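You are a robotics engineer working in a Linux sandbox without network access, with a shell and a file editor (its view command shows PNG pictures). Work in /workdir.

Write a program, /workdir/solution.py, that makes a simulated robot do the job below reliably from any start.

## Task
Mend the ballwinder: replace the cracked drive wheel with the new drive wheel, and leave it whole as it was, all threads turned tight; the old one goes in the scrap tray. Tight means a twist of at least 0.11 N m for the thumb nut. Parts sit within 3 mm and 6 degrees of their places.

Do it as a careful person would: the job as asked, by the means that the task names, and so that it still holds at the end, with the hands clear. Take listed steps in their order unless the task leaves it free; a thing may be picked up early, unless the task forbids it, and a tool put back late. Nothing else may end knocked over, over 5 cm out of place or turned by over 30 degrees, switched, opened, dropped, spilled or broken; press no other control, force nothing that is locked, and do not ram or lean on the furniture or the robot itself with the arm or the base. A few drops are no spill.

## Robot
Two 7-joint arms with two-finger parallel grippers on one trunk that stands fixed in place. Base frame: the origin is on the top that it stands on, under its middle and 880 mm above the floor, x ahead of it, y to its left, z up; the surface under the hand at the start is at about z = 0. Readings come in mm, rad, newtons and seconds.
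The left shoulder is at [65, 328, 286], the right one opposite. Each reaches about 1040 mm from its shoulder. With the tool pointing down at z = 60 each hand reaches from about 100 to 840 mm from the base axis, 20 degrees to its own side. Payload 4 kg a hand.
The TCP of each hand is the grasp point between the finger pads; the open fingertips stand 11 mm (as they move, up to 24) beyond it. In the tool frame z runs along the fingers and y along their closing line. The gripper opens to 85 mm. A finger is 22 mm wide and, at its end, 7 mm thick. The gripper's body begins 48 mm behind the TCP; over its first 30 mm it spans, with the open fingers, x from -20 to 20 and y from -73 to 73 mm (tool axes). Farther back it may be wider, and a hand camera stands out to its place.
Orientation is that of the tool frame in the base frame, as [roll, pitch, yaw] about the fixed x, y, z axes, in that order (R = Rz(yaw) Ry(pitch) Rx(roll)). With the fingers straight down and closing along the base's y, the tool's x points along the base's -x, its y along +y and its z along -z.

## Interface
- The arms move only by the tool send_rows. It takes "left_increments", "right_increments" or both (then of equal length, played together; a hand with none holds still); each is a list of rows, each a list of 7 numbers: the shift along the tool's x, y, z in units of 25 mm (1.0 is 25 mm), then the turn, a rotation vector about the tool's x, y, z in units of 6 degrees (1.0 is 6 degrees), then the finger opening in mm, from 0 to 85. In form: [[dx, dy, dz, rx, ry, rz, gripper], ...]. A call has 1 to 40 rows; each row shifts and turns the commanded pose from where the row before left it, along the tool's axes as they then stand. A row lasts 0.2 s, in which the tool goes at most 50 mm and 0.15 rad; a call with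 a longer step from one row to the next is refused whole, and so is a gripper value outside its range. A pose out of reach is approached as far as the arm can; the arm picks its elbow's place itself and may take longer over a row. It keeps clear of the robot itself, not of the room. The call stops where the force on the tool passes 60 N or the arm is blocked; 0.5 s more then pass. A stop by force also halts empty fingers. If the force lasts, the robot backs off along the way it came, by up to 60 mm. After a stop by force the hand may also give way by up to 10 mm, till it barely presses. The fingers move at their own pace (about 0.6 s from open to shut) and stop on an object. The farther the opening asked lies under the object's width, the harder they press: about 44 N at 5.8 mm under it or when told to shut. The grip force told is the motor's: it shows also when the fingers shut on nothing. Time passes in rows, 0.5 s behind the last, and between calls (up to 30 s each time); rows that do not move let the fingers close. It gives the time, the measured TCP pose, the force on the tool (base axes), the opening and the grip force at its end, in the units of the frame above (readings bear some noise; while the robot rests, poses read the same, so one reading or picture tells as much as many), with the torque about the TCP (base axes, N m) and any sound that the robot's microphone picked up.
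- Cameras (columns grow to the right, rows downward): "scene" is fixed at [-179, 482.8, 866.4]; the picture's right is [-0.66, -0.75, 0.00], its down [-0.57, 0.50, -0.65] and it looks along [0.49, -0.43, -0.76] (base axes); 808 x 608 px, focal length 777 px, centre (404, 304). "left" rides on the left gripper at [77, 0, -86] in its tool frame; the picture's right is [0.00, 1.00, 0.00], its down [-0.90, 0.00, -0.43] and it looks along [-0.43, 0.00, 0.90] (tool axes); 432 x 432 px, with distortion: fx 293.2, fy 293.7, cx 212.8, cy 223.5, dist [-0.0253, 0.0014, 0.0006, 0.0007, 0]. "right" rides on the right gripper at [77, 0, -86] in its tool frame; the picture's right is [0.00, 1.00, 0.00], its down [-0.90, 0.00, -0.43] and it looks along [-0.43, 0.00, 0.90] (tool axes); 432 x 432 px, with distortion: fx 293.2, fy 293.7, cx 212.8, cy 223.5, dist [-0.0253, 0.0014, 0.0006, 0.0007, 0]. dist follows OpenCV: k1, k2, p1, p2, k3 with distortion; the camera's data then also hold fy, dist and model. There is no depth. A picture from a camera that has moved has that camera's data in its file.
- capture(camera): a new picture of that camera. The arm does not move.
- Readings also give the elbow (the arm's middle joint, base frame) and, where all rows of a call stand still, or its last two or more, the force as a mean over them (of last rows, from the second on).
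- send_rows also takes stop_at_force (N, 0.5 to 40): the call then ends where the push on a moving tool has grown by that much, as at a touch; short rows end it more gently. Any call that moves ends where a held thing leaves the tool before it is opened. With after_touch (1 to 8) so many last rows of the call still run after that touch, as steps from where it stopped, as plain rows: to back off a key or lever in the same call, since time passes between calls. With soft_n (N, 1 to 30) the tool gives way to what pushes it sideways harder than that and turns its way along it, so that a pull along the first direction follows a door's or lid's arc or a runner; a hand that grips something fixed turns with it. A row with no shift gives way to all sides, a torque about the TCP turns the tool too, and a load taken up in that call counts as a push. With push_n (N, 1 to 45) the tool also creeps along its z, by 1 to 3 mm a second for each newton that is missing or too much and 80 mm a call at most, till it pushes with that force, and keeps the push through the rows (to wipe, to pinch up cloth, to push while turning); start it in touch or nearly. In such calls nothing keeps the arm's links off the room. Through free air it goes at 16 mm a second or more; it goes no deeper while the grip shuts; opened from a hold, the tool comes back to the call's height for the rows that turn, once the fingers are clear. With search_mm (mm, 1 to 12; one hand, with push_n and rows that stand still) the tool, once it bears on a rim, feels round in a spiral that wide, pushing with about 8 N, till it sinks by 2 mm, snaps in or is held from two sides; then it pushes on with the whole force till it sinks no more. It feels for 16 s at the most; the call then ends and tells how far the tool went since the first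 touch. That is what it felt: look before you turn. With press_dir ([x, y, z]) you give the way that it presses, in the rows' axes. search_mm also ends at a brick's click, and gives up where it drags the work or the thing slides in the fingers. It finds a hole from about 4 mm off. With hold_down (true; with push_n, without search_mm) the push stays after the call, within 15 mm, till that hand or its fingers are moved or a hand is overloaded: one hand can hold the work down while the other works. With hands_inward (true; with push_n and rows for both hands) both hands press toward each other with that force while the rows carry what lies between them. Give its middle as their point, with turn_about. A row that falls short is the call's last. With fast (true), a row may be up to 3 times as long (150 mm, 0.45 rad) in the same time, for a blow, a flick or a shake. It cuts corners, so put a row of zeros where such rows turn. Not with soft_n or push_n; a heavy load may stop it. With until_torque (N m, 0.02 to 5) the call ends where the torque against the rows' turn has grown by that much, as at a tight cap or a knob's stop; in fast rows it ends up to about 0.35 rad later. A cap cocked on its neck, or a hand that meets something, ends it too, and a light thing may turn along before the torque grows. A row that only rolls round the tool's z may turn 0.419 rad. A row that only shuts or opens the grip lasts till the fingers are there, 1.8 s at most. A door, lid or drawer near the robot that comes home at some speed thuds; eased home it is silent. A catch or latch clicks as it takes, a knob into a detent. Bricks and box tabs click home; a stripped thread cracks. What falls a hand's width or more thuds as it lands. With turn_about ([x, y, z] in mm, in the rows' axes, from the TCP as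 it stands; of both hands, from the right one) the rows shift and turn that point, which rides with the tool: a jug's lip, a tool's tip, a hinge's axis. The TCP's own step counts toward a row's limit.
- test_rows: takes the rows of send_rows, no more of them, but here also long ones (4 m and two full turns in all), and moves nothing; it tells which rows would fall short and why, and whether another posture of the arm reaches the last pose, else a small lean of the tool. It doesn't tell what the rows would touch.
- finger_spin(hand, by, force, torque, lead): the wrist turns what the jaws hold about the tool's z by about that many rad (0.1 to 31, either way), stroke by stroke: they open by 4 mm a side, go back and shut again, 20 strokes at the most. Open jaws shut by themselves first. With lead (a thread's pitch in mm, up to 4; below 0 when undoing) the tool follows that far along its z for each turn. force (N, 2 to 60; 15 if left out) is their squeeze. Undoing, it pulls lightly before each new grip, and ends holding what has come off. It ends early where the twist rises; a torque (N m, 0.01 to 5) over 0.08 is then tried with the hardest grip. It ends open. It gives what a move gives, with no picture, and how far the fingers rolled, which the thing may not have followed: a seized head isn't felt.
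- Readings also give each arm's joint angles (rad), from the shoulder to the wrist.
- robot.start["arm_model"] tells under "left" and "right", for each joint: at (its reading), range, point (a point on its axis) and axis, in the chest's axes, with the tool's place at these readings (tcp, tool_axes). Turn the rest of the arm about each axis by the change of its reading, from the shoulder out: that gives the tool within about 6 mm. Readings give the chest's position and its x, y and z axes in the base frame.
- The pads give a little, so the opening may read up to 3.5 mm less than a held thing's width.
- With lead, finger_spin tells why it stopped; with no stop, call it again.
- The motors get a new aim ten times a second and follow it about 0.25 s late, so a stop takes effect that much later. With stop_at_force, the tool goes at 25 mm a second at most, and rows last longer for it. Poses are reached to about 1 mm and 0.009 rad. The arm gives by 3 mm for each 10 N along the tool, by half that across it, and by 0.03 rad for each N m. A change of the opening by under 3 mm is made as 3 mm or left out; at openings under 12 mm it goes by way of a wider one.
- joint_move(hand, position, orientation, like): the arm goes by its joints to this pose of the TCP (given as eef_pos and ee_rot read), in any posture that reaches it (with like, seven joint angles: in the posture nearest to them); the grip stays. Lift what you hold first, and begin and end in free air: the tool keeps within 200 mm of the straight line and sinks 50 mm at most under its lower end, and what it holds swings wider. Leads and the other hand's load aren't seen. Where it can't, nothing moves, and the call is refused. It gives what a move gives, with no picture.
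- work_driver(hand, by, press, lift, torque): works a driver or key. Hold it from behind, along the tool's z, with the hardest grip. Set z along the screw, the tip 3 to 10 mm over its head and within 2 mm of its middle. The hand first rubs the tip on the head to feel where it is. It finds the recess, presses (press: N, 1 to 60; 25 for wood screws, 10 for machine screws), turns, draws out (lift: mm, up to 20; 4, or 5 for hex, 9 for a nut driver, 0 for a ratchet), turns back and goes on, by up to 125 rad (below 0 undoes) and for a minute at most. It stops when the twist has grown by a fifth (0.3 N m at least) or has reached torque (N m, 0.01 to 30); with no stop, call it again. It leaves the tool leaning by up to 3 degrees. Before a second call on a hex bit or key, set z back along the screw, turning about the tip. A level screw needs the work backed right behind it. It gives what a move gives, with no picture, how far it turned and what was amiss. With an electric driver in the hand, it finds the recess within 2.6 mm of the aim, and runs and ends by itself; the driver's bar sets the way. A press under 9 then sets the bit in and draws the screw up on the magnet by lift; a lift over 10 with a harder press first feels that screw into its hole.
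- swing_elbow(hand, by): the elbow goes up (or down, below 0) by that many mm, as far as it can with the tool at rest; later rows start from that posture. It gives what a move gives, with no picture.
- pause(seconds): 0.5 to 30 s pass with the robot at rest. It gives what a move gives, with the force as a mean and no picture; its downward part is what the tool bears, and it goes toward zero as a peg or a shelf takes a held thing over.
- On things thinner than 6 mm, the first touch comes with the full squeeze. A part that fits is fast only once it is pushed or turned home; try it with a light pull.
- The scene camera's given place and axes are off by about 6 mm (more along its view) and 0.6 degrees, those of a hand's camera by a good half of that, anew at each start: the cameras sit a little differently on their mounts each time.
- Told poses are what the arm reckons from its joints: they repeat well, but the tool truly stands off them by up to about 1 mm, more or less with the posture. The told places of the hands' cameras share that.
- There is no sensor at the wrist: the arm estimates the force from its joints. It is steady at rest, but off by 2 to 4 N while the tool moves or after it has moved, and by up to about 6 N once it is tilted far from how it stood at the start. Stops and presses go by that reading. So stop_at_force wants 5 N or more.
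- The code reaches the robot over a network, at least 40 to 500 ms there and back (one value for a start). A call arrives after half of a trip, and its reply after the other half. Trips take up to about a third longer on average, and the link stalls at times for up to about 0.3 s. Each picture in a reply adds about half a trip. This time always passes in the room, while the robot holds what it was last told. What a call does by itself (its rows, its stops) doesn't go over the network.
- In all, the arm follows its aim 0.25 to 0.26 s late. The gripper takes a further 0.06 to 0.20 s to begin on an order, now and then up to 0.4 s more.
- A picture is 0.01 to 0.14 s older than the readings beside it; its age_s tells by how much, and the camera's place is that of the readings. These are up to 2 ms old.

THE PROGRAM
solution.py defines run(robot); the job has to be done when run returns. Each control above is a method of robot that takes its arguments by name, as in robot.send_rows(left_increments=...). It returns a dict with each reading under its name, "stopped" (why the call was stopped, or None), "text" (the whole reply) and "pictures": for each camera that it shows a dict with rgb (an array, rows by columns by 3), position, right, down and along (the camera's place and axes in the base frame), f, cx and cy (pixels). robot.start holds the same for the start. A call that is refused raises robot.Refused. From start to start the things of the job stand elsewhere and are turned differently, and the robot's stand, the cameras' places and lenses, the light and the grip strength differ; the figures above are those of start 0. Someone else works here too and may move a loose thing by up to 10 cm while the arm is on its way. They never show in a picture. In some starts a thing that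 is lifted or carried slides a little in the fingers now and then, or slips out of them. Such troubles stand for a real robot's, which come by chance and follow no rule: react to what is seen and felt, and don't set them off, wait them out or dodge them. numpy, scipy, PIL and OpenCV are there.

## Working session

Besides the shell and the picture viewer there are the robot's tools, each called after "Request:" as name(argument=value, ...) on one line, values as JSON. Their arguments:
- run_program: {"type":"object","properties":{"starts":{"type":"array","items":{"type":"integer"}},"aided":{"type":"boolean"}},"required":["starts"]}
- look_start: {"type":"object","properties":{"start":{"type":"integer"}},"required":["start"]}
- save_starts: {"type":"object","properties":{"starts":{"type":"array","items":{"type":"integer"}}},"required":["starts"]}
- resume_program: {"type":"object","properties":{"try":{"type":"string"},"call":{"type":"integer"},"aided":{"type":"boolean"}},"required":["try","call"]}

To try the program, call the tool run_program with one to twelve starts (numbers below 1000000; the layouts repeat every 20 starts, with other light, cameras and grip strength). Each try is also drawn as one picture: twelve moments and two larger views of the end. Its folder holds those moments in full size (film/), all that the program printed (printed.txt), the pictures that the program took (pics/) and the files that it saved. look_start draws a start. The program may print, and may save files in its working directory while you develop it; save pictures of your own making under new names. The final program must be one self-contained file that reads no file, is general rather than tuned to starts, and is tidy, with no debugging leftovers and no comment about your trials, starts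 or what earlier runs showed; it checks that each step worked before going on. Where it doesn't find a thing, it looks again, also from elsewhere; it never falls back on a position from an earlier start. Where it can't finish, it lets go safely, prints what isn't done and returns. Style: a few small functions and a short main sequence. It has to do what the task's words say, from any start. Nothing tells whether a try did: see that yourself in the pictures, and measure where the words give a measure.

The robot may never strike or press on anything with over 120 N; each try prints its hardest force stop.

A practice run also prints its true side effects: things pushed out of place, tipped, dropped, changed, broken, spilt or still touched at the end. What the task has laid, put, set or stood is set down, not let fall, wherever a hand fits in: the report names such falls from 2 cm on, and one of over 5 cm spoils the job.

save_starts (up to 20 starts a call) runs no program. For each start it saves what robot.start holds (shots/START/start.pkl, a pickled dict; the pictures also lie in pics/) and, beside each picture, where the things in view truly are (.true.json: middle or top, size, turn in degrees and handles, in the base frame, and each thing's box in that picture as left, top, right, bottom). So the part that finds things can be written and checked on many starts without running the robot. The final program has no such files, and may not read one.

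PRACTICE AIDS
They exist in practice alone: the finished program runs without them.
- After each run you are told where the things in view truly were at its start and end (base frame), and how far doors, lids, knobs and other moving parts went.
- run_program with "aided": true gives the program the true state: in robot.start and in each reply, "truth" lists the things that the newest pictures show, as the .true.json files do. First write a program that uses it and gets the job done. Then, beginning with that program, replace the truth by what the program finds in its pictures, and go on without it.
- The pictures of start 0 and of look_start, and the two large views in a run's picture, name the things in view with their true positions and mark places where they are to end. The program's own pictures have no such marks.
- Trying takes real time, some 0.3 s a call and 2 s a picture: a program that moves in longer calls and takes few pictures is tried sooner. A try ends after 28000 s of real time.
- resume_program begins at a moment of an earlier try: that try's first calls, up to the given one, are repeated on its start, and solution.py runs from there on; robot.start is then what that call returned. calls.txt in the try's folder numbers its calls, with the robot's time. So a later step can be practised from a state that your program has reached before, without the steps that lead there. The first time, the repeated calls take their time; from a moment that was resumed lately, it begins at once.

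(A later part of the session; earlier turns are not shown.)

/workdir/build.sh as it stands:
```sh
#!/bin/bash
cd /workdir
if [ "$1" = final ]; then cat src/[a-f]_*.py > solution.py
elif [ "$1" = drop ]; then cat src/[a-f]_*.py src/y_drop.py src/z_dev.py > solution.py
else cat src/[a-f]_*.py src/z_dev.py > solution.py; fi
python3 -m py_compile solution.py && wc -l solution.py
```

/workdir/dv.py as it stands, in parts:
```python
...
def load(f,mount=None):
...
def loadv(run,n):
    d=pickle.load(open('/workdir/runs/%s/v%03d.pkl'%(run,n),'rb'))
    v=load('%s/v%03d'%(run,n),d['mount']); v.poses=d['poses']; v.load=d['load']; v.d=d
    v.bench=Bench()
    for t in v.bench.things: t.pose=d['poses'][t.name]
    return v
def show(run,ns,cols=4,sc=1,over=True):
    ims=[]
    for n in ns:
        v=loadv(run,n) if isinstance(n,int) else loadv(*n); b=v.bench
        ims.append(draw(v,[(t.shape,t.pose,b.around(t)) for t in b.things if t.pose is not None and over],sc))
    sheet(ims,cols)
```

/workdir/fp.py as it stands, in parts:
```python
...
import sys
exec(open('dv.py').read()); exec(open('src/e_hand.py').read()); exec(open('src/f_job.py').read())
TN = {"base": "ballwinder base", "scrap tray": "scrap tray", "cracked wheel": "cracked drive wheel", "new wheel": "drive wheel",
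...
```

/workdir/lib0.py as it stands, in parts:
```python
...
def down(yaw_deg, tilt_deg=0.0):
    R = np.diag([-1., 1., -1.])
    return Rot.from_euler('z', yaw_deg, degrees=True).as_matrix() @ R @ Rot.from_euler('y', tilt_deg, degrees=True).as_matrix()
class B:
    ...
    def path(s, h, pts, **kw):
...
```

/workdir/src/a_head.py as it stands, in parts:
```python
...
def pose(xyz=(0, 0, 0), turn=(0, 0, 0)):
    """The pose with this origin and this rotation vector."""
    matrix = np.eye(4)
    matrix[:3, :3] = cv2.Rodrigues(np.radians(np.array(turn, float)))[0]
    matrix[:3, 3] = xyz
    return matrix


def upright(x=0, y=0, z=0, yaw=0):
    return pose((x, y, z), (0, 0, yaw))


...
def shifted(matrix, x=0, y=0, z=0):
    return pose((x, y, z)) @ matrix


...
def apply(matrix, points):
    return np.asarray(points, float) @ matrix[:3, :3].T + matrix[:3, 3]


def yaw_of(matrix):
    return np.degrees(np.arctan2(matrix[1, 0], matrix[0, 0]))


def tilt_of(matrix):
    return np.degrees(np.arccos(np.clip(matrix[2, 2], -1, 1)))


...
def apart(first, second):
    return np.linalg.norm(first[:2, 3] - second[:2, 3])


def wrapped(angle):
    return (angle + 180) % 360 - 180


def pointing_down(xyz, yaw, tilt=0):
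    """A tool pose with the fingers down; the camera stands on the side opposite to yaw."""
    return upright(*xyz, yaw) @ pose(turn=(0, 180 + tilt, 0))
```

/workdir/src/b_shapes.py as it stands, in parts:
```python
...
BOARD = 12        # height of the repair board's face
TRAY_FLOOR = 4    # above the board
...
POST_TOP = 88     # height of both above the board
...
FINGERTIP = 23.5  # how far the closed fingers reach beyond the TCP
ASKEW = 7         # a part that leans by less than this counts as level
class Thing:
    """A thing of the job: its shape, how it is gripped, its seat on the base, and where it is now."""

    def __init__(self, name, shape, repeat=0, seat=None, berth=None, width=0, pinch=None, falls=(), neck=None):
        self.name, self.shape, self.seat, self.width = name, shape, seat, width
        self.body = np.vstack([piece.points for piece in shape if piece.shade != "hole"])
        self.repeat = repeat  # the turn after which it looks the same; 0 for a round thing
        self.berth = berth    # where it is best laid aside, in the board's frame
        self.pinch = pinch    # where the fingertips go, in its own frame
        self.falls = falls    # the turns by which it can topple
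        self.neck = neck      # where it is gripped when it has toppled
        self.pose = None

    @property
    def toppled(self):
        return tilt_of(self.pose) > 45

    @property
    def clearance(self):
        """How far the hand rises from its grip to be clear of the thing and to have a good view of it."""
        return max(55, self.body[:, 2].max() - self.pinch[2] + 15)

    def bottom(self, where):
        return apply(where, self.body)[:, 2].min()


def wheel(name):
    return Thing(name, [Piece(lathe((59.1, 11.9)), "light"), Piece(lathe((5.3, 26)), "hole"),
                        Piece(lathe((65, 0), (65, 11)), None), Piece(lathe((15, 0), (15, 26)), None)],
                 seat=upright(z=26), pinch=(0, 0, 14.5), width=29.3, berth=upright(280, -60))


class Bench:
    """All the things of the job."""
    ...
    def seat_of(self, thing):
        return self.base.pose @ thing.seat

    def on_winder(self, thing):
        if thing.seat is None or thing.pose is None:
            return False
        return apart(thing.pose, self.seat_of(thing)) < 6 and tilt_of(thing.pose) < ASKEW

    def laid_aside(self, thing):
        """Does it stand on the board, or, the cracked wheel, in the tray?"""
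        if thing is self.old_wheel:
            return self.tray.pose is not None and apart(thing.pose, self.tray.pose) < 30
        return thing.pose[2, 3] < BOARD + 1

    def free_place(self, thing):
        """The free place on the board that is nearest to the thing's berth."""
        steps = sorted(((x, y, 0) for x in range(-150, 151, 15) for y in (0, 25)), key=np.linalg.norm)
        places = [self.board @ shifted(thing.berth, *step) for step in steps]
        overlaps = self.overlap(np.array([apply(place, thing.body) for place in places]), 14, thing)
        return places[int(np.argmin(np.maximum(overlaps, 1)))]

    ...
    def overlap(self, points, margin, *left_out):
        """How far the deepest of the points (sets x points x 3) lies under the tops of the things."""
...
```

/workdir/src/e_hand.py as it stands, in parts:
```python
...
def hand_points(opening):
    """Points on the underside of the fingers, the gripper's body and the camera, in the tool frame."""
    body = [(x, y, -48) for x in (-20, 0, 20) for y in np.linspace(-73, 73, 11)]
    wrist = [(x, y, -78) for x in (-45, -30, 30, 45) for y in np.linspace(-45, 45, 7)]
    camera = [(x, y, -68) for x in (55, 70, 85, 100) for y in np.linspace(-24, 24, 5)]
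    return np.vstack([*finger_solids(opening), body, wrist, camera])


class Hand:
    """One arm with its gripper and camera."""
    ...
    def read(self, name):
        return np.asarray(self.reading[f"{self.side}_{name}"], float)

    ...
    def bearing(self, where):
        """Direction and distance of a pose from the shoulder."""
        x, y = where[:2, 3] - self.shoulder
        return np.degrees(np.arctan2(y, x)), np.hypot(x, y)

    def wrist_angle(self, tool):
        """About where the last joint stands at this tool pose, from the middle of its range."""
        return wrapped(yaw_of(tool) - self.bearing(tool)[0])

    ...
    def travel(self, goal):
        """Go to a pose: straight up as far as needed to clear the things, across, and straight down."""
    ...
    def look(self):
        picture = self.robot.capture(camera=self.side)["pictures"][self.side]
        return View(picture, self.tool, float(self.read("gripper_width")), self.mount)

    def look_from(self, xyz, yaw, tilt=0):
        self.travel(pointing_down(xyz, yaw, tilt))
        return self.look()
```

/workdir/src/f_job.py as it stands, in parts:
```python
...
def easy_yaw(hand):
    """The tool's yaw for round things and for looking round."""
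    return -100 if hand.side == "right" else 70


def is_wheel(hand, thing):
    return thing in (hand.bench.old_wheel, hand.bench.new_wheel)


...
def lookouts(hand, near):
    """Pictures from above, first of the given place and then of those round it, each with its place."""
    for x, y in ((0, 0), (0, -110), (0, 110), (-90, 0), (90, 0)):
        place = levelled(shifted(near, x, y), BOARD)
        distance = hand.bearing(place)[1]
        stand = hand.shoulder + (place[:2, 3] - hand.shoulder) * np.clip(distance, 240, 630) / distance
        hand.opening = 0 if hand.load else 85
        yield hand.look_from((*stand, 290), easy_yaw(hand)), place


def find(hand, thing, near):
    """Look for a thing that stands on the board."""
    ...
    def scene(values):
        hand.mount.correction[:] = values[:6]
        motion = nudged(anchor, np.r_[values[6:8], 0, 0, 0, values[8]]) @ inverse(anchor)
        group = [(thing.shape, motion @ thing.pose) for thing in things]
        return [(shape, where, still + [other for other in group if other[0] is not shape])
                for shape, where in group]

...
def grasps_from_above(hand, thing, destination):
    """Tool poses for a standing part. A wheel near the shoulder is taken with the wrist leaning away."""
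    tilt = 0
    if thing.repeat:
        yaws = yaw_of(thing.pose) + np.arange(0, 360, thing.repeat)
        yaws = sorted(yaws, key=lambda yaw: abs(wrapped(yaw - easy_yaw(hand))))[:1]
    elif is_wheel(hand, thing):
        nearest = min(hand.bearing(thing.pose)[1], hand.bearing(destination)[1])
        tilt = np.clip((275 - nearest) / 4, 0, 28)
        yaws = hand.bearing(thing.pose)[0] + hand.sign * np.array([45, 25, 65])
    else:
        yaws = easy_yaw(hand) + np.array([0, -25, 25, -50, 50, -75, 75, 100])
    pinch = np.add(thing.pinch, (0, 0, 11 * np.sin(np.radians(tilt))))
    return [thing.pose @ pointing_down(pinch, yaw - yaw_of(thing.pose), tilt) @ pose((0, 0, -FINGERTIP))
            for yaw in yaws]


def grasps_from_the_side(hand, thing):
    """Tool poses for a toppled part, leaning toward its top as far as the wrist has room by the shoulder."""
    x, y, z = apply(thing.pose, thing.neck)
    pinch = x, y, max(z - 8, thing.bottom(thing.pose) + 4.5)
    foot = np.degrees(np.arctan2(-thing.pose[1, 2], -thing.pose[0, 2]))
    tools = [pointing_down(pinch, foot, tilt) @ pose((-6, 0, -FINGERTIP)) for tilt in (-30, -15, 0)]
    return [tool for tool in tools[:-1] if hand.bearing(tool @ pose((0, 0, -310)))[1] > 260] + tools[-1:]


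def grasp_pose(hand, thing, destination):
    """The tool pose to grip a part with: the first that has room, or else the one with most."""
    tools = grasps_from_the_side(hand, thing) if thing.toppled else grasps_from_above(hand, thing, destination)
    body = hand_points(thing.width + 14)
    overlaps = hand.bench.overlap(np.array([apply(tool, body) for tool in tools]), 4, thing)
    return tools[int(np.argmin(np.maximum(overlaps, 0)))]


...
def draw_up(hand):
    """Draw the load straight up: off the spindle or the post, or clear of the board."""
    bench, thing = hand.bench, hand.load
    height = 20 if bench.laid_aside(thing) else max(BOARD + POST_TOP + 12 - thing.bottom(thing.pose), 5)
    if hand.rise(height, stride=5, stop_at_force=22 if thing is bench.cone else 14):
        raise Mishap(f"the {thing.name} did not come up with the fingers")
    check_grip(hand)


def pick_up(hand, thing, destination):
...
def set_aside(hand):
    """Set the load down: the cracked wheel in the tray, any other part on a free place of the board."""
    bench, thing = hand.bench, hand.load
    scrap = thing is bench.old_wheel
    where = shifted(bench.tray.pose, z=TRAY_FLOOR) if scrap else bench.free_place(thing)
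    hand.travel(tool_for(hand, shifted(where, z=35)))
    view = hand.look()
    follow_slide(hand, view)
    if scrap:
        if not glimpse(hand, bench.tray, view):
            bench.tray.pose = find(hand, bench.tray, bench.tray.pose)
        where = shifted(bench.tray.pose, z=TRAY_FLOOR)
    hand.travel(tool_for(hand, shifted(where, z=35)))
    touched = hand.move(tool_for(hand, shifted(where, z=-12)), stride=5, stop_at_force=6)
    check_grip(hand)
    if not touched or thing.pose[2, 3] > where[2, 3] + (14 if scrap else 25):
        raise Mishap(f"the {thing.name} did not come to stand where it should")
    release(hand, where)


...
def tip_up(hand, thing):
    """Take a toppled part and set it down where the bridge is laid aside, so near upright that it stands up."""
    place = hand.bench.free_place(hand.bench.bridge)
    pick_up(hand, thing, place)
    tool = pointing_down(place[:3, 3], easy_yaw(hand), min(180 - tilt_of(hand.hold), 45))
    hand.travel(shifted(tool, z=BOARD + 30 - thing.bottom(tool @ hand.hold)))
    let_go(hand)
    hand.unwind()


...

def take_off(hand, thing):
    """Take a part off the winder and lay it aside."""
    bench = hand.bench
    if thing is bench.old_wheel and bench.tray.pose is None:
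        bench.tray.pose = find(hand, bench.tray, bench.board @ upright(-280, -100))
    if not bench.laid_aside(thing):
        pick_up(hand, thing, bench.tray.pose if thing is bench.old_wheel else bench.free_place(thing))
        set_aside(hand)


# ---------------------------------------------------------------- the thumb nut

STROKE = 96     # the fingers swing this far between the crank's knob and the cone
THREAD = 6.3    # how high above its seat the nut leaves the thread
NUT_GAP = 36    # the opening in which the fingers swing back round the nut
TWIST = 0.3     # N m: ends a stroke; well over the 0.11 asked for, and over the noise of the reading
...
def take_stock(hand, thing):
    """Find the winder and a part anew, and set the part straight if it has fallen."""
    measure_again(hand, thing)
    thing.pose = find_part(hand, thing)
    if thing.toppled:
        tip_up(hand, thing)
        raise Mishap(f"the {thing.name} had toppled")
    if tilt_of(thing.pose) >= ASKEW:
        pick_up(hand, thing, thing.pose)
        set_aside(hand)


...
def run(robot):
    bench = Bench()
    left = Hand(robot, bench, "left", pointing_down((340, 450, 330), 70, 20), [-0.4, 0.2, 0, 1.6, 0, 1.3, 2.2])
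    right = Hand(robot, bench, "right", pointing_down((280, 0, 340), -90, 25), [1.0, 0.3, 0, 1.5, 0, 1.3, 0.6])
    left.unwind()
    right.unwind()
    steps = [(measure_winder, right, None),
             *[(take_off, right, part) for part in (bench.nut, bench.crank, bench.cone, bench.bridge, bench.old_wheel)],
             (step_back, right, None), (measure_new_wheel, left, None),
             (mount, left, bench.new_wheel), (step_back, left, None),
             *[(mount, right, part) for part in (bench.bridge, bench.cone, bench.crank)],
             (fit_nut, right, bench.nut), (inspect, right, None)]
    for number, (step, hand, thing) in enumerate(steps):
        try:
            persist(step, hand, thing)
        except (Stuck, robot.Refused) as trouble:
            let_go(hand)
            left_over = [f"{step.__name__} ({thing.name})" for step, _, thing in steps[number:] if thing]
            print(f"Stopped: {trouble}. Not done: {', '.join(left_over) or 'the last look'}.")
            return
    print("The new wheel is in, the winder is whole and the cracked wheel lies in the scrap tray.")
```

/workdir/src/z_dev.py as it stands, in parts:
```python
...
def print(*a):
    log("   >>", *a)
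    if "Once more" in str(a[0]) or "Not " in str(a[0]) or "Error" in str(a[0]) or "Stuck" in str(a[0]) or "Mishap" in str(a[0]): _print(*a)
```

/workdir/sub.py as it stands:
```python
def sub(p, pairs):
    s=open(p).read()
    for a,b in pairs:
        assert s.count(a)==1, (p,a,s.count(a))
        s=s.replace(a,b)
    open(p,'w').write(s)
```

View /workdir/my/m1.png

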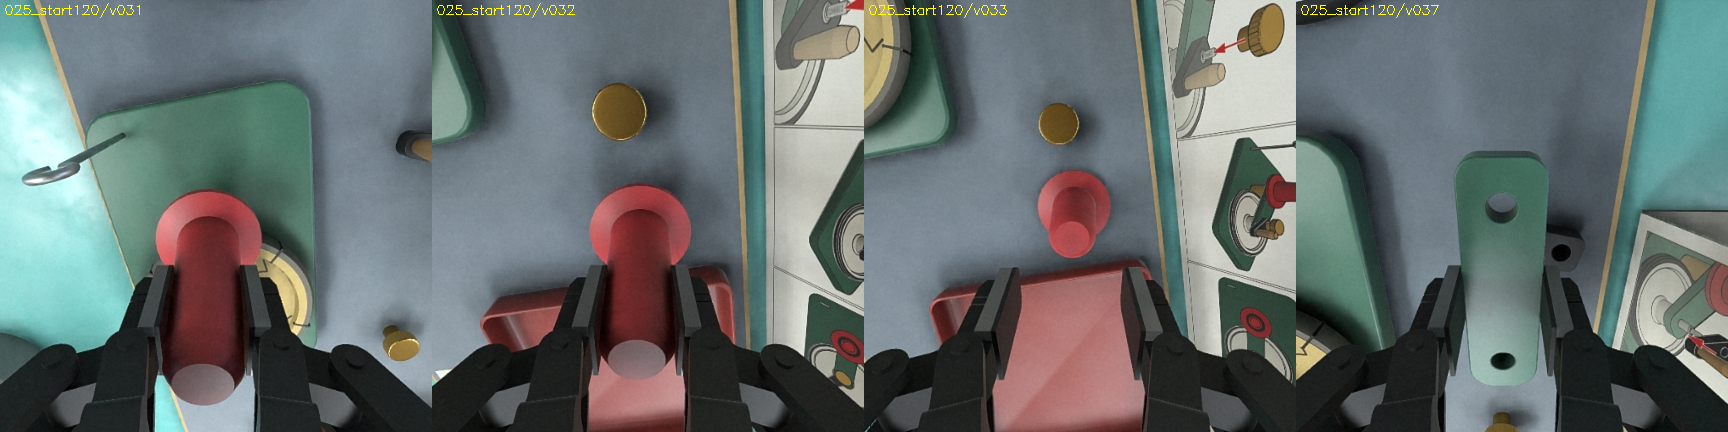

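```bash
cd /workdir && python3 - <<'E'
import pickle
d=pickle.load(open('shots/0/start.pkl','rb')) if __import__('os').path.exists('shots/0/start.pkl') else None
for j in d['arm_model']['right']['joints'] if 'joints' in d['arm_model']['right'] else d['arm_model']['right']: print(j)
print(d['arm_model']['right'].keys() if hasattr(d['arm_model']['right'],'keys') else '')
E
python3 - <<'E'
from dv import *
for f in ('e_hand','f_job'): exec(open(f'/workdir/src/{f}.py').read())
v=loadv('025_start122',14); b=v.bench; nut=b.nut
print(nut.pose[:3,3])
for depth in (11,16):
  for tilt in (0,-20,20):
    yaws=np.arange(-180,180,15)
    tools=[nut.pose@pointing_down((0,0,depth),y-yaw_of(nut.pose),tilt)@pose((0,0,-FINGERTIP)) for y in yaws]
    body=hand_points(nut.width+14)
    print(depth,tilt,np.round(b.overlap(np.array([apply(t,body) for t in tools]),4,nut)).astype(int))
print(yaws)
show('025_start122',[11,12,13,14],over=True)
E
```

```text
at
range
point
axis
slides
tcp
tool_axes
dict_keys(['at', 'range', 'point', 'axis', 'slides', 'tcp', 'tool_axes'])
[285.89 -67.64  49.02]
11 0 [32 32 32 32 39 39 39 39 39 39 31 13 32 32 32 32 39 39 39 39 39 39 31 13]
11 -20 [-7 30 37 44 44 44 37 43 43 43 38 44 44 37 30 29 43 43 43 38 35 28 21  9]
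11 20 [44 37 30 29 43 43 43 38 35 28 21  9 -7 30 37 44 44 44 35 43 43 43 38 44]
16 0 [27 27 27 27 34 34 34 34 34 34 26  8 27 27 27 27 34 34 34 34 34 34 26  8]
16 -20 [-12  25  32  39  39  39  32  38  38  38  33  39  39  32  25  24  38  38  38  33  30  23  16   4]
16 20 [ 39  32  25  24  38  38  38  33  30  23  16   4 -12  25  32  39  39  39  30  38  38  38  33  39]
[-180 -165 -150 -135 -120 -105  -90  -75  -60  -45  -30  -15    0   15   30   45   60   75   90  105  120  135  150  165]
```

View /workdir/my/m1.png

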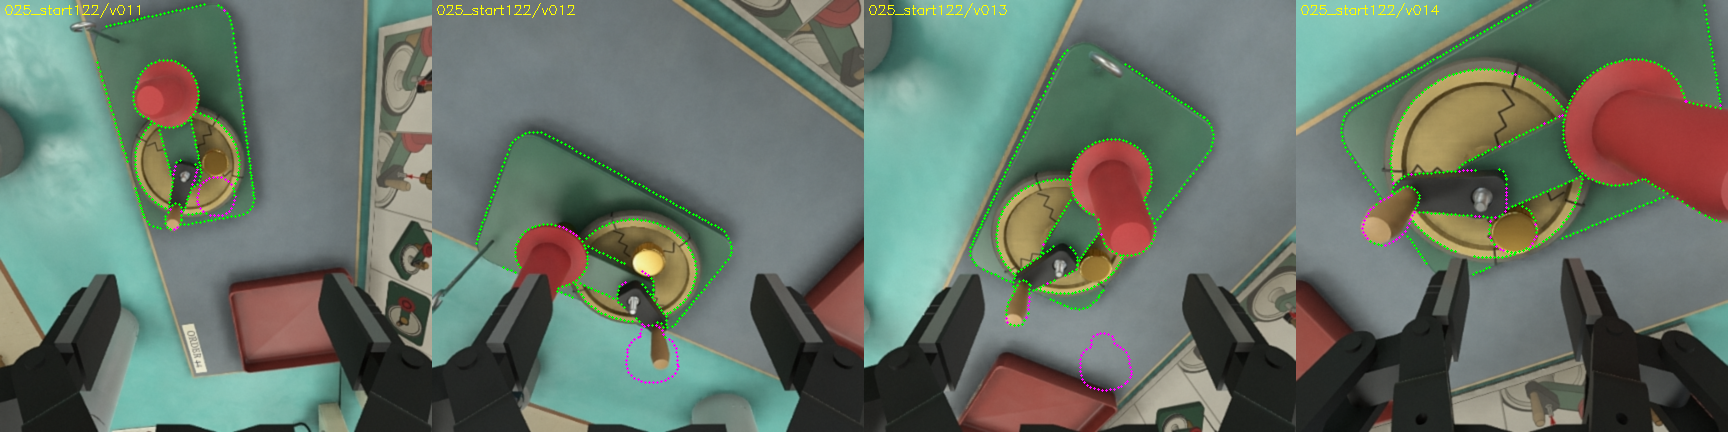

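```bash
cd /workdir && cp -r src src_025 && cat sub.py && python3 - <<'E'
from sub import sub
sub('src/b_shapes.py',[
('''    def laid_aside(self, thing):
        """Does it stand on the board, or, the cracked wheel, in the tray?"""
        if thing is self.old_wheel:
            return self.tray.pose is not None and apart(thing.pose, self.tray.pose) < 30
        return thing.pose[2, 3] < BOARD + 1

''',''),
('''        overlaps = self.overlap(np.array([apply(place, thing.body) for place in places]), 14, thing)
''','''        filled = np.vstack([thing.body * (share, share, 1) for share in (1, 0.75, 0.5, 0.25)])
        overlaps = self.overlap(np.array([apply(place, filled) for place in places]), 14, thing)
'''),
('''    @property
    def clearance(self):''','''    @property
    def raised(self):
        """Is it up on something, rather than on the board or on the tray's floor?"""
        return self.bottom(self.pose) > BOARD + TRAY_FLOOR + 2

    @property
    def clearance(self):'''),
])
sub('src/e_hand.py',[
('''    def look_from(self, xyz, yaw, tilt=0):
        self.travel(pointing_down(xyz, yaw, tilt))
        return self.look()
''','''    def look_from(self, xyz, yaw, tilt=0):
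        """A picture from that place, or from the nearest one that the arm reaches with ease."""
        distance = self.bearing(pose(xyz))[1]
        x, y = self.shoulder + (xyz[:2] - self.shoulder) * np.clip(distance, 220, 630) / distance
        self.travel(pointing_down((x, y, xyz[2]), yaw, tilt))
        return self.look()
'''),
])
sub('src/f_job.py',[
('''        distance = hand.bearing(place)[1]
        stand = hand.shoulder + (place[:2, 3] - hand.shoulder) * np.clip(distance, 240, 630) / distance
        hand.opening = 0 if hand.load else 85
        yield hand.look_from((*stand, 290), easy_yaw(hand)), place
''','''        hand.opening = 0 if hand.load else 85
        yield hand.look_from((*place[:2, 3], 290), easy_yaw(hand)), place
'''),
('''    """Tool poses for a standing part. A wheel near the shoulder is taken with the wrist leaning away."""
    tilt = 0
    if thing.repeat:
        yaws = yaw_of(thing.pose) + np.arange(0, 360, thing.repeat)
        yaws = sorted(yaws, key=lambda yaw: abs(wrapped(yaw - easy_yaw(hand))))[:1]
    elif is_wheel(hand, thing):
        nearest = min(hand.bearing(thing.pose)[1], hand.bearing(destination)[1])
        tilt = np.clip((275 - nearest) / 4, 0, 28)
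        yaws = hand.bearing(thing.pose)[0] + hand.sign * np.array([45, 25, 65])
    else:
        yaws = easy_yaw(hand) + np.array([0, -25, 25, -50, 50, -75, 75, 100])
    pinch = np.add(thing.pinch, (0, 0, 11 * np.sin(np.radians(tilt))))
    return [thing.pose @ pointing_down(pinch, yaw - yaw_of(thing.pose), tilt) @ pose((0, 0, -FINGERTIP))
            for yaw in yaws]
''','''    """Tool poses for a standing part, the handiest first. A wheel near the shoulder is taken leaning away."""
    yaws, tilts = easy_yaw(hand) + np.array(sorted(range(-100, 101, 10), key=abs)), (0, 20, -20)
    if thing.repeat:
        yaws = yaw_of(thing.pose) + np.arange(0, 360, thing.repeat)
        yaws = sorted(yaws, key=lambda yaw: abs(wrapped(yaw - easy_yaw(hand))))[:1]
    elif is_wheel(hand, thing):
        nearest = min(hand.bearing(thing.pose)[1], hand.bearing(destination)[1])
        yaws = hand.bearing(thing.pose)[0] + hand.sign * np.array([45, 25, 65])
        tilts = [np.clip((275 - nearest) / 4, 0, 28)]
    return [thing.pose @ pointing_down(np.add(thing.pinch, (0, 0, abs(tilt) * 0.185)), yaw - yaw_of(thing.pose), tilt)
            @ pose((0, 0, -FINGERTIP)) for tilt in tilts for yaw in yaws]
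'''),
('''    """Tool poses for a toppled part, leaning toward its top as far as the wrist has room by the shoulder."""
''','''    """Tool poses for a toppled part: leaning toward its top, if the wrist gets there, and straight down."""
'''),
('''    tools = [pointing_down(pinch, foot, tilt) @ pose((-6, 0, -FINGERTIP)) for tilt in (-30, -15, 0)]
    return [tool for tool in tools[:-1] if hand.bearing(tool @ pose((0, 0, -310)))[1] > 260] + tools[-1:]
''','''    tools = [pointing_down(pinch, foot, tilt) @ pose((-6, 0, -FINGERTIP)) for tilt in (-30, 0)]
    return tools if 260 < hand.bearing(tools[0] @ pose((0, 0, -310)))[1] < 650 else tools[1:]
'''),
('''    height = 20 if bench.laid_aside(thing) else max(BOARD + POST_TOP + 12 - thing.bottom(thing.pose), 5)
''','''    height = max(BOARD + POST_TOP + 12 - thing.bottom(thing.pose), 5) if thing.raised else 20
'''),
('''    """Take a toppled part and set it down where the bridge is laid aside, so near upright that it stands up."""
    place = hand.bench.free_place(hand.bench.bridge)
    pick_up(hand, thing, place)
    tool = pointing_down(place[:3, 3], easy_yaw(hand), min(180 - tilt_of(hand.hold), 45))
''','''    """Set a toppled part down so near upright that it stands up; if the grip rules that out, lay it handier."""
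    place = hand.bench.board @ upright(120, -145)
    pick_up(hand, thing, place)
    if tilt_of(hand.tool) < 165:
        tool = pointing_down(place[:3, 3], easy_yaw(hand), min(180 - tilt_of(hand.hold), 45))
    else:
        tool = pointing_down(place[:3, 3], 80)
'''),
('''def take_off(hand, thing):
    """Take a part off the winder and lay it aside."""
    bench = hand.bench
    if thing is bench.old_wheel and bench.tray.pose is None:
        bench.tray.pose = find(hand, bench.tray, bench.board @ upright(-280, -100))
    if not bench.laid_aside(thing):
        pick_up(hand, thing, bench.tray.pose if thing is bench.old_wheel else bench.free_place(thing))
        set_aside(hand)
''','''def take_off(hand, thing):
    """Take a part off the winder, or from where it fell, and lay it aside."""
    pick_up(hand, thing, hand.bench.free_place(thing))
    set_aside(hand)


def scrap(hand, wheel):
    """Put the cracked wheel in the scrap tray."""
    tray = hand.bench.tray
    if tray.pose is None:
        tray.pose = find(hand, tray, hand.bench.board @ upright(-280, -100))
    if apart(wheel.pose, tray.pose) > 30:
        pick_up(hand, wheel, tray.pose)
        set_aside(hand)
'''),
('''    scrap = thing is bench.old_wheel
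    where = shifted(bench.tray.pose, z=TRAY_FLOOR) if scrap else bench.free_place(thing)
''','''    in_tray = thing is bench.old_wheel
    where = shifted(bench.tray.pose, z=TRAY_FLOOR) if in_tray else bench.free_place(thing)
'''),
('''    if scrap:
''','''    if in_tray:
'''),
('''(14 if scrap else 25)''','''(14 if in_tray else 25)'''),
('''    if tilt_of(thing.pose) >= ASKEW:
        pick_up(hand, thing, thing.pose)
        set_aside(hand)
''','''    if tilt_of(thing.pose) >= ASKEW or (thing.raised and not hand.bench.on_winder(thing)):
        take_off(hand, thing)
'''),
('''             *[(take_off, right, part) for part in (bench.nut, bench.crank, bench.cone, bench.bridge, bench.old_wheel)],
             (step_back, right, None), (measure_new_wheel, left, None),
''','''             *[(take_off, right, part) for part in (bench.nut, bench.crank, bench.cone, bench.bridge)],
             (scrap, right, bench.old_wheel), (step_back, right, None), (measure_new_wheel, left, None),
'''),
])
E
./build.sh drop; python3 chk.py; python3 - <<'E'
import pickle
d=pickle.load(open('shots/0/start.pkl','rb'))
print(d['arm_model']['right']['range'], d['arm_model']['right']['at'])
E
```

```text
def sub(p, pairs):
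    s=open(p).read()
    for a,b in pairs:
        assert s.count(a)==1, (p,a,s.count(a))
        s=s.replace(a,b)
    open(p,'w').write(s)
1287 solution.py
undefined set()
unused []
[[-3.05433, 3.05433], [-2.19911, 2.19911], [-3.05433, 3.05433], [0.03491, 2.53073], [-3.05433, 3.05433], [-2.04204, 2.04204], [-3.05433, 3.05433]] [0.80826, 0.36006, -0.00419, 1.3261, 0.00052, 1.45526, 2.33071]
```

```bash
cd /workdir && python3 - <<'E'
from dv import *
for f in ('e_hand','f_job'): exec(open(f'/workdir/src/{f}.py').read())
class H:
    def __init__(s,b,side): s.bench=b; s.side=side; s.sign=1 if side=='left' else -1; s.shoulder=np.array([60,330*s.sign])
    bearing=Hand.bearing; wrist_angle=Hand.wrist_angle
import json,glob
seen=set()
for f in sorted(glob.glob('shots/*/pics/*scene.true.json')+glob.glob('shots/*/*scene.true.json')):
    T=json.load(open(f)); T=T if isinstance(T,list) else T.get('things',T)
    c=[t for t in T if t['name']=='thumb nut']
    if c: seen.add(tuple(np.round(c[0]['centre'][:2])))
print(seen)
for xy in sorted(seen):
    b=Bench(); b.base.pose=upright(*xy,12,90); b.board=b.base.pose; b.crank.seat=upright(z=62,yaw=150)
    for t in (b.old_wheel,b.bridge,b.cone,b.crank,b.nut): t.pose=b.seat_of(t)
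    h=H(b,'right'); out=[]
    for t in (b.nut,b.crank,b.cone,b.bridge):
        pl=b.free_place(t)
        if t is not b.nut:
            g=grasp_pose(h,t,pl); out.append((t.name,round(yaw_of(g)),round(tilt_of(g)),float(b.overlap(apply(g,hand_points(t.width+14))[None],4,t)[0].round())))
        t.pose=pl; out.append(tuple(pl[:2,3].round()))
    for t in (b.bridge,b.cone,b.crank,b.nut):
        g=grasp_pose(h,t,b.seat_of(t)); out.append((t.name,round(yaw_of(g)),round(tilt_of(g))))
        t.pose=b.seat_of(t)
    print(xy,*out)
    place=b.board@upright(120,-145)
    lean=pointing_down(place[:3,3],80,-30); st=pointing_down(place[:3,3],-100,45)
    print('   wrist', h.bearing(lean@pose((0,0,-310))), h.bearing(st@pose((0,0,-310))), h.wrist_angle(lean))
E
```

```text
{(np.float64(204.0), np.float64(130.0)), (np.float64(204.0), np.float64(30.0)), (np.float64(254.0), np.float64(30.0)), (np.float64(254.0), np.float64(-70.0)), (np.float64(254.0), np.float64(80.0)), (np.float64(254.0), np.float64(-20.0))}
(np.float64(204.0), np.float64(30.0)) (np.float64(349.0), np.float64(-53.0)) ('crank', 60, 180, -3.0) (np.float64(349.0), np.float64(30.0)) ('cone', 80, 180, -43.0) (np.float64(349.0), np.float64(-118.0)) ('bridge', 90, 180, -17.0) (np.float64(349.0), np.float64(120.0)) ('bridge', 90, 180) ('cone', 80, 180) ('crank', 90, 180) ('thumb nut', 80, 180)
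   wrist (np.float64(51.318779401335156), np.float64(419.34409035373704)) (np.float64(46.46708479844639), np.float64(364.3238715286192)) -158.94855486251083
(np.float64(204.0), np.float64(130.0)) (np.float64(349.0), np.float64(47.0)) ('crank', 60, 180, -3.0) (np.float64(349.0), np.float64(130.0)) ('cone', 80, 180, -43.0) (np.float64(349.0), np.float64(-18.0)) ('bridge', 90, 180, -17.0) (np.float64(349.0), np.float64(220.0)) ('bridge', 90, 180) ('cone', 80, 180) ('crank', 90, 180) ('thumb nut', 80, 180)
   wrist (np.float64(58.48039580102294), np.float64(501.31868683625265)) (np.float64(55.42758692468747), np.float64(442.21861162298524)) -163.5140319742373
(np.float64(254.0), np.float64(-70.0)) (np.float64(399.0), np.float64(-153.0)) ('crank', 60, 180, -3.0) (np.float64(399.0), np.float64(-70.0)) ('cone', 80, 180, -43.0) (np.float64(399.0), np.float64(-218.0)) ('bridge', 90, 180, -17.0) (np.float64(399.0), np.float64(20.0)) ('bridge', 90, 180) ('cone', 80, 180) ('crank', 90, 180) ('thumb nut', 80, 180)
   wrist (np.float64(36.0734839093983), np.float64(386.11780547411195)) (np.float64(28.60756831312263), np.float64(342.78279470009113)) -148.2636796949691
(np.float64(254.0), np.float64(-20.0)) (np.float64(399.0), np.float64(-103.0)) ('crank', 60, 180, -3.0) (np.float64(399.0), np.float64(-20.0)) ('cone', 80, 180, -43.0) (np.float64(399.0), np.float64(-168.0)) ('bridge', 90, 180, -17.0) (np.float64(399.0), np.float64(70.0)) ('bridge', 90, 180) ('cone', 80, 180) ('crank', 90, 180) ('thumb nut', 80, 180)
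   wrist (np.float64(41.628034091237225), np.float64(417.5193882114398)) (np.float64(35.433276473791146), np.float64(369.340971045028)) -151.74874000929395
(np.float64(254.0), np.float64(30.0)) (np.float64(399.0), np.float64(-53.0)) ('crank', 60, 180, -3.0) (np.float64(399.0), np.float64(30.0)) ('cone', 80, 180, -43.0) (np.float64(399.0), np.float64(-118.0)) ('bridge', 90, 180, -17.0) (np.float64(399.0), np.float64(120.0)) ('bridge', 90, 180) ('cone', 80, 180) ('crank', 90, 180) ('thumb nut', 80, 180)
   wrist (np.float64(46.368003935958804), np.float64(452.28079702853375)) (np.float64(41.27296793749066), np.float64(400.40662012829364)) -154.76835016763567
(np.float64(254.0), np.float64(80.0)) (np.float64(399.0), np.float64(-3.0)) ('crank', 60, 180, -3.0) (np.float64(399.0), np.float64(80.0)) ('cone', 80, 180, -43.0) (np.float64(399.0), np.float64(-68.0)) ('bridge', 90, 180, -17.0) (np.float64(399.0), np.float64(170.0)) ('bridge', 90, 180) ('cone', 80, 180) ('crank', 90, 180) ('thumb nut', 80, 180)
   wrist (np.float64(50.40815944677659), np.float64(489.6870420881857)) (np.float64(46.2286390159589), np.float64(435.0151376591889)) -157.39609798539493
```

```bash
cd /workdir && python3 - <<'E'
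from sub import sub
sub('src/f_job.py',[('pointing_down(place[:3, 3], 80)','pointing_down(place[:3, 3], 100)')])
E
./build.sh drop; nproc
```

```text
1287 solution.py
2
```

Request:
run_program(starts=[120,121,122], aided=true)

```text
start 120: the program ran to its end; ended at 730 s after 221 calls; force stops 0; side effects: none; picture: runs/026_start120/film.png
truly, at the start (base frame, mm): drive wheel middle [307.0, 340.0, 25.0], turned -8.0 degrees; winder bridge middle [254.0, 118.0, 69.0], turned -90.0 degrees; winder crank middle [246.0, 64.0, 99.0], turned -120.0 degrees; winder cone middle [254.0, 157.0, 119.0], turned -90.0 degrees; thumb nut middle [254.0, 80.0, 99.0], turned -90.0 degrees; cracked drive wheel middle [254.0, 80.0, 51.0], turned -90.0 degrees; scrap tray top [360.0, -205.0, 16.0], turned -90.0 degrees; leaflet middle [580.0, -28.0, 133.0], turned -90.0 degrees; paste dauber middle [500.0, 370.0, 30.0], turned 90.0 degrees; paste pot middle [510.0, 450.0, 15.0], turned -90.0 degrees; ballwinder base middle [254.0, 115.0, 71.0], turned -90.0 degrees; winder repair board middle [320.0, 115.0, 6.0], turned -90.0 degrees; scrap tray middle [360.0, -205.0, 25.0], turned -90.0 degrees; pattern weight middle [620.0, 520.0, 23.0], turned 90.0 degrees; card embosser crank middle [790.0, 338.0, 115.0], turned to 0.0 degrees (shut 0.0, open 360.0); pattern weight middle [620.0, 600.0, 23.0], turned 90.0 degrees
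truly, at the end (base frame, mm): drive wheel middle [307.0, 340.0, 25.0], turned -8.0 degrees; winder bridge middle [254.0, 118.0, 69.0], turned -90.0 degrees; winder crank middle [245.0, 63.0, 99.0], turned -120.0 degrees; winder cone middle [254.0, 157.0, 119.0], turned -90.0 degrees; thumb nut middle [478.0, -5.0, 18.0], turned 70.0 degrees; cracked drive wheel middle [254.0, 80.0, 51.0], turned -90.0 degrees; leaflet middle [586.0, -28.0, 133.0], turned -90.0 degrees; winder repair board middle [320.0, 115.0, 6.0], turned -90.0 degrees; scrap tray middle [360.0, -205.0, 25.0], turned -90.0 degrees; ballwinder base middle [254.0, 115.0, 71.0], turned -90.0 degrees; paste dauber middle [500.0, 370.0, 30.0], turned 90.0 degrees; paste pot middle [510.0, 450.0, 15.0], turned -90.0 degrees; card embosser pressure lever middle [827.0, 82.0, 116.0], turned to -40.0 degrees (shut -40.0, open 10.0); yellow t-shirt middle [589.0, -338.0, 38.0], its own corners (two of the hem, then the upper outer ends) [[507.0, -346.0, 6.0], [573.0, -333.0, 6.0], [637.0, -436.0, 6.0], [531.0, -270.0, 6.0]], the middle of its top edge [669.0, -359.0, 6.0], 19% lying open; card embosser roller yoke middle [790.0, 200.0, 91.0], slid to 0.0 (shut 0.0, open 4.0); sewing basket middle [580.0, -352.0, 45.0], turned -90.0 degrees
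truly, parts that move: card embosser crank turns from 0 (shut) to 360 (open) degrees: 0 at the start, 0 to 0 on the way, 0 at the end; card embosser pressure lever turns from -40 (shut) to 10 (open) degrees: -40 at the start, -40 to -40 on the way, -40 at the end; card embosser roller yoke slides from 0 (shut) to 4 (open) mm: 0 at the start, 0 to 0 on the way, 0 at the end; card embosser roller turns from 0 (shut) to 360 (open) degrees: 0 at the start, 0 to 0 on the way, 0 at the end; card embosser lower roller turns from 0 (shut) to 360 (open) degrees: 0 at the start, 0 to 0 on the way, 0 at the end
Once more: the right hand did not get where it was sent.
Once more: the fingers met something on their way down to the thumb nut.
Once more: the fingers met something on their way down to the thumb nut.
Once more: the fingers met something on their way down to the thumb nut.
Once more: the fingers met something on their way down to the thumb nut.
Once more: the thumb nut was not where it had been.
Once more: the thumb nut was not where it had been.
Once more: the thumb nut was not where it had been.
Once more: the thumb nut was not where it had been.
Once more: the thumb nut was not where it had been.
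Stopped: that step failed again and again. Not done: take_off (thumb nut), take_off (crank), take_off (cone), take_off (bridge), scrap (cracked wheel), mount (new wheel), mount (bridge), mount (cone), mount (crank), fit_nut (thumb nut).

start 121: the program ran to its end; ended at 1645 s after 530 calls; force stops 0; side effects: none; picture: runs/026_start121/film.png
truly, at the start (base frame, mm): drive wheel middle [266.0, 378.0, 25.0], turned 161.0 degrees; winder bridge middle [204.0, 168.0, 69.0], turned -90.0 degrees; winder crank middle [196.0, 114.0, 99.0], turned -120.0 degrees; winder cone middle [204.0, 207.0, 119.0], turned -90.0 degrees; thumb nut middle [204.0, 130.0, 99.0], turned -90.0 degrees; cracked drive wheel middle [204.0, 130.0, 51.0], turned -90.0 degrees; scrap tray top [310.0, -155.0, 16.0], turned -90.0 degrees; leaflet middle [536.0, 30.0, 133.0], turned -88.0 degrees; winder repair board middle [270.0, 165.0, 6.0], turned -90.0 degrees; ballwinder base middle [204.0, 165.0, 71.0], turned -90.0 degrees; paste pot middle [460.0, 500.0, 15.0], turned -90.0 degrees; scrap tray middle [310.0, -155.0, 25.0], turned -90.0 degrees; paste dauber middle [450.0, 420.0, 30.0], turned 90.0 degrees; pattern weight middle [570.0, 570.0, 23.0], turned 90.0 degrees; pattern weight middle [570.0, 650.0, 23.0], turned 90.0 degrees; pattern weight middle [570.0, 730.0, 23.0], turned 90.0 degrees
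truly, at the end (base frame, mm): drive wheel middle [204.0, 130.0, 51.0], turned 94.0 degrees; winder bridge middle [204.0, 168.0, 69.0], turned -90.0 degrees; winder crank middle [264.0, 47.0, 22.0], turned -119.0 degrees; winder cone middle [204.0, 207.0, 119.0], turned -10.0 degrees; thumb nut middle [349.0, 47.0, 24.0], turned 45.0 degrees; cracked drive wheel middle [311.0, -156.0, 29.0], turned -128.0 degrees; scrap tray top [310.0, -155.0, 16.0], turned -90.0 degrees; ballwinder base middle [204.0, 165.0, 71.0], turned -90.0 degrees; winder repair board middle [270.0, 165.0, 6.0], turned -90.0 degrees; scrap tray middle [310.0, -155.0, 25.0], turned -90.0 degrees; leaflet middle [536.0, 30.0, 133.0], turned -88.0 degrees; paste dauber middle [450.0, 420.0, 30.0], turned 90.0 degrees; paste pot middle [460.0, 500.0, 15.0], turned -90.0 degrees; pattern weight middle [570.0, 570.0, 23.0], turned 90.0 degrees; pattern weight middle [570.0, 650.0, 23.0], turned 90.0 degrees
truly, parts that move: card embosser roller turns from 0 (shut) to 360 (open) degrees: 0 at the start, 0 to 0 on the way, 0 at the end; card embosser lower roller turns from 0 (shut) to 360 (open) degrees: 0 at the start, 0 to 0 on the way, 0 at the end; card embosser crank turns from 0 (shut) to 360 (open) degrees: 0 at the start, 0 to 0 on the way, 0 at the end; card embosser pressure lever turns from -40 (shut) to 10 (open) degrees: -40 at the start, -40 to -40 on the way, -40 at the end
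Once more: the cone slipped out of the fingers.
Once more: the cone had toppled.
Once more: the cone had toppled.
Once more: the crank slipped out of the fingers.
Once more: the fingers met something on their way down to the crank.
Once more: the fingers met something on their way down to the crank.
Once more: the fingers met something on their way down to the crank.
Once more: the fingers met something on their way down to the crank.
Once more: the fingers met something on their way down to the crank.
Once more: the fingers met something on their way down to the crank.
Once more: the fingers met something on their way down to the crank.
Once more: the fingers met something on their way down to the crank.
Once more: the fingers met something on their way down to the crank.
Stopped: that step failed again and again. Not done: mount (crank), fit_nut (thumb nut).

start 122: the program ran to its end; ended at 1123 s after 577 calls; force stops 0; side effects: none; picture: runs/026_start122/film.png
truly, at the start (base frame, mm): drive wheel middle [348.0, 255.0, 25.0], turned -34.0 degrees; winder bridge middle [254.0, -32.0, 69.0], turned -90.0 degrees; winder crank middle [246.0, -86.0, 99.0], turned -120.0 degrees; winder cone middle [254.0, 7.0, 119.0], turned -90.0 degrees; thumb nut middle [254.0, -70.0, 99.0], turned -90.0 degrees; cracked drive wheel middle [254.0, -70.0, 51.0], turned -90.0 degrees; scrap tray top [360.0, -355.0, 16.0], turned -90.0 degrees; paste dauber middle [500.0, 220.0, 30.0], turned 90.0 degrees; paste pot middle [510.0, 300.0, 15.0], turned -90.0 degrees; leaflet middle [580.0, -178.0, 133.0], turned -90.0 degrees; winder repair board middle [320.0, -35.0, 6.0], turned -90.0 degrees; scrap tray middle [360.0, -355.0, 25.0], turned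 -90.0 degrees; ballwinder base middle [254.0, -35.0, 71.0], turned -90.0 degrees; card embosser crank middle [790.0, 188.0, 115.0], turned to 0.0 degrees (shut 0.0, open 360.0); pattern weight middle [620.0, 370.0, 23.0], turned 90.0 degrees; card embosser roller yoke middle [790.0, 50.0, 91.0], slid to 0.0 (shut 0.0, open 4.0)
truly, at the end (base frame, mm): drive wheel middle [253.0, -71.0, 51.0], turned -85.0 degrees; winder bridge middle [254.0, -32.0, 69.0], turned -90.0 degrees; winder crank middle [246.0, -86.0, 99.0], turned -120.0 degrees; winder cone middle [254.0, 7.0, 119.0], turned 36.0 degrees; thumb nut middle [254.0, -70.0, 99.0], turned 85.0 degrees; cracked drive wheel middle [361.0, -356.0, 29.0], turned -149.0 degrees; scrap tray top [360.0, -355.0, 16.0], turned -90.0 degrees; ballwinder base middle [254.0, -35.0, 71.0], turned -90.0 degrees; winder repair board middle [320.0, -35.0, 6.0], turned -90.0 degrees; paste pot middle [510.0, 300.0, 15.0], turned -90.0 degrees; scrap tray middle [360.0, -355.0, 25.0], turned -90.0 degrees; leaflet middle [582.0, -178.0, 133.0], turned -91.0 degrees; paste dauber middle [500.0, 220.0, 30.0], turned 90.0 degrees; pattern weight middle [620.0, 370.0, 23.0], turned 90.0 degrees
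truly, parts that move: card embosser crank turns from 0 (shut) to 360 (open) degrees: 0 at the start, 0 to 0 on the way, 0 at the end; card embosser roller yoke slides from 0 (shut) to 4 (open) mm: 0 at the start, 0 to 0 on the way, 0 at the end; card embosser roller turns from 0 (shut) to 360 (open) degrees: 0 at the start, 0 to 0 on the way, 0 at the end; card embosser lower roller turns from 0 (shut) to 360 (open) degrees: 0 at the start, 0 to 0 on the way, 0 at the end; gummed tape dispenser lever turns from 0 (shut) to 65 (open) degrees: -0 at the start, -0 to -0 on the way, -0 at the end
Once more: the thumb nut slipped out of the fingers.
Once more: the thumb nut had toppled.
Once more: the thumb nut had toppled.
Once more: the thumb nut had toppled.
Once more: the cone slipped out of the fingers.
Once more: the cone had toppled.
Once more: the right hand did not get where it was sent.
```

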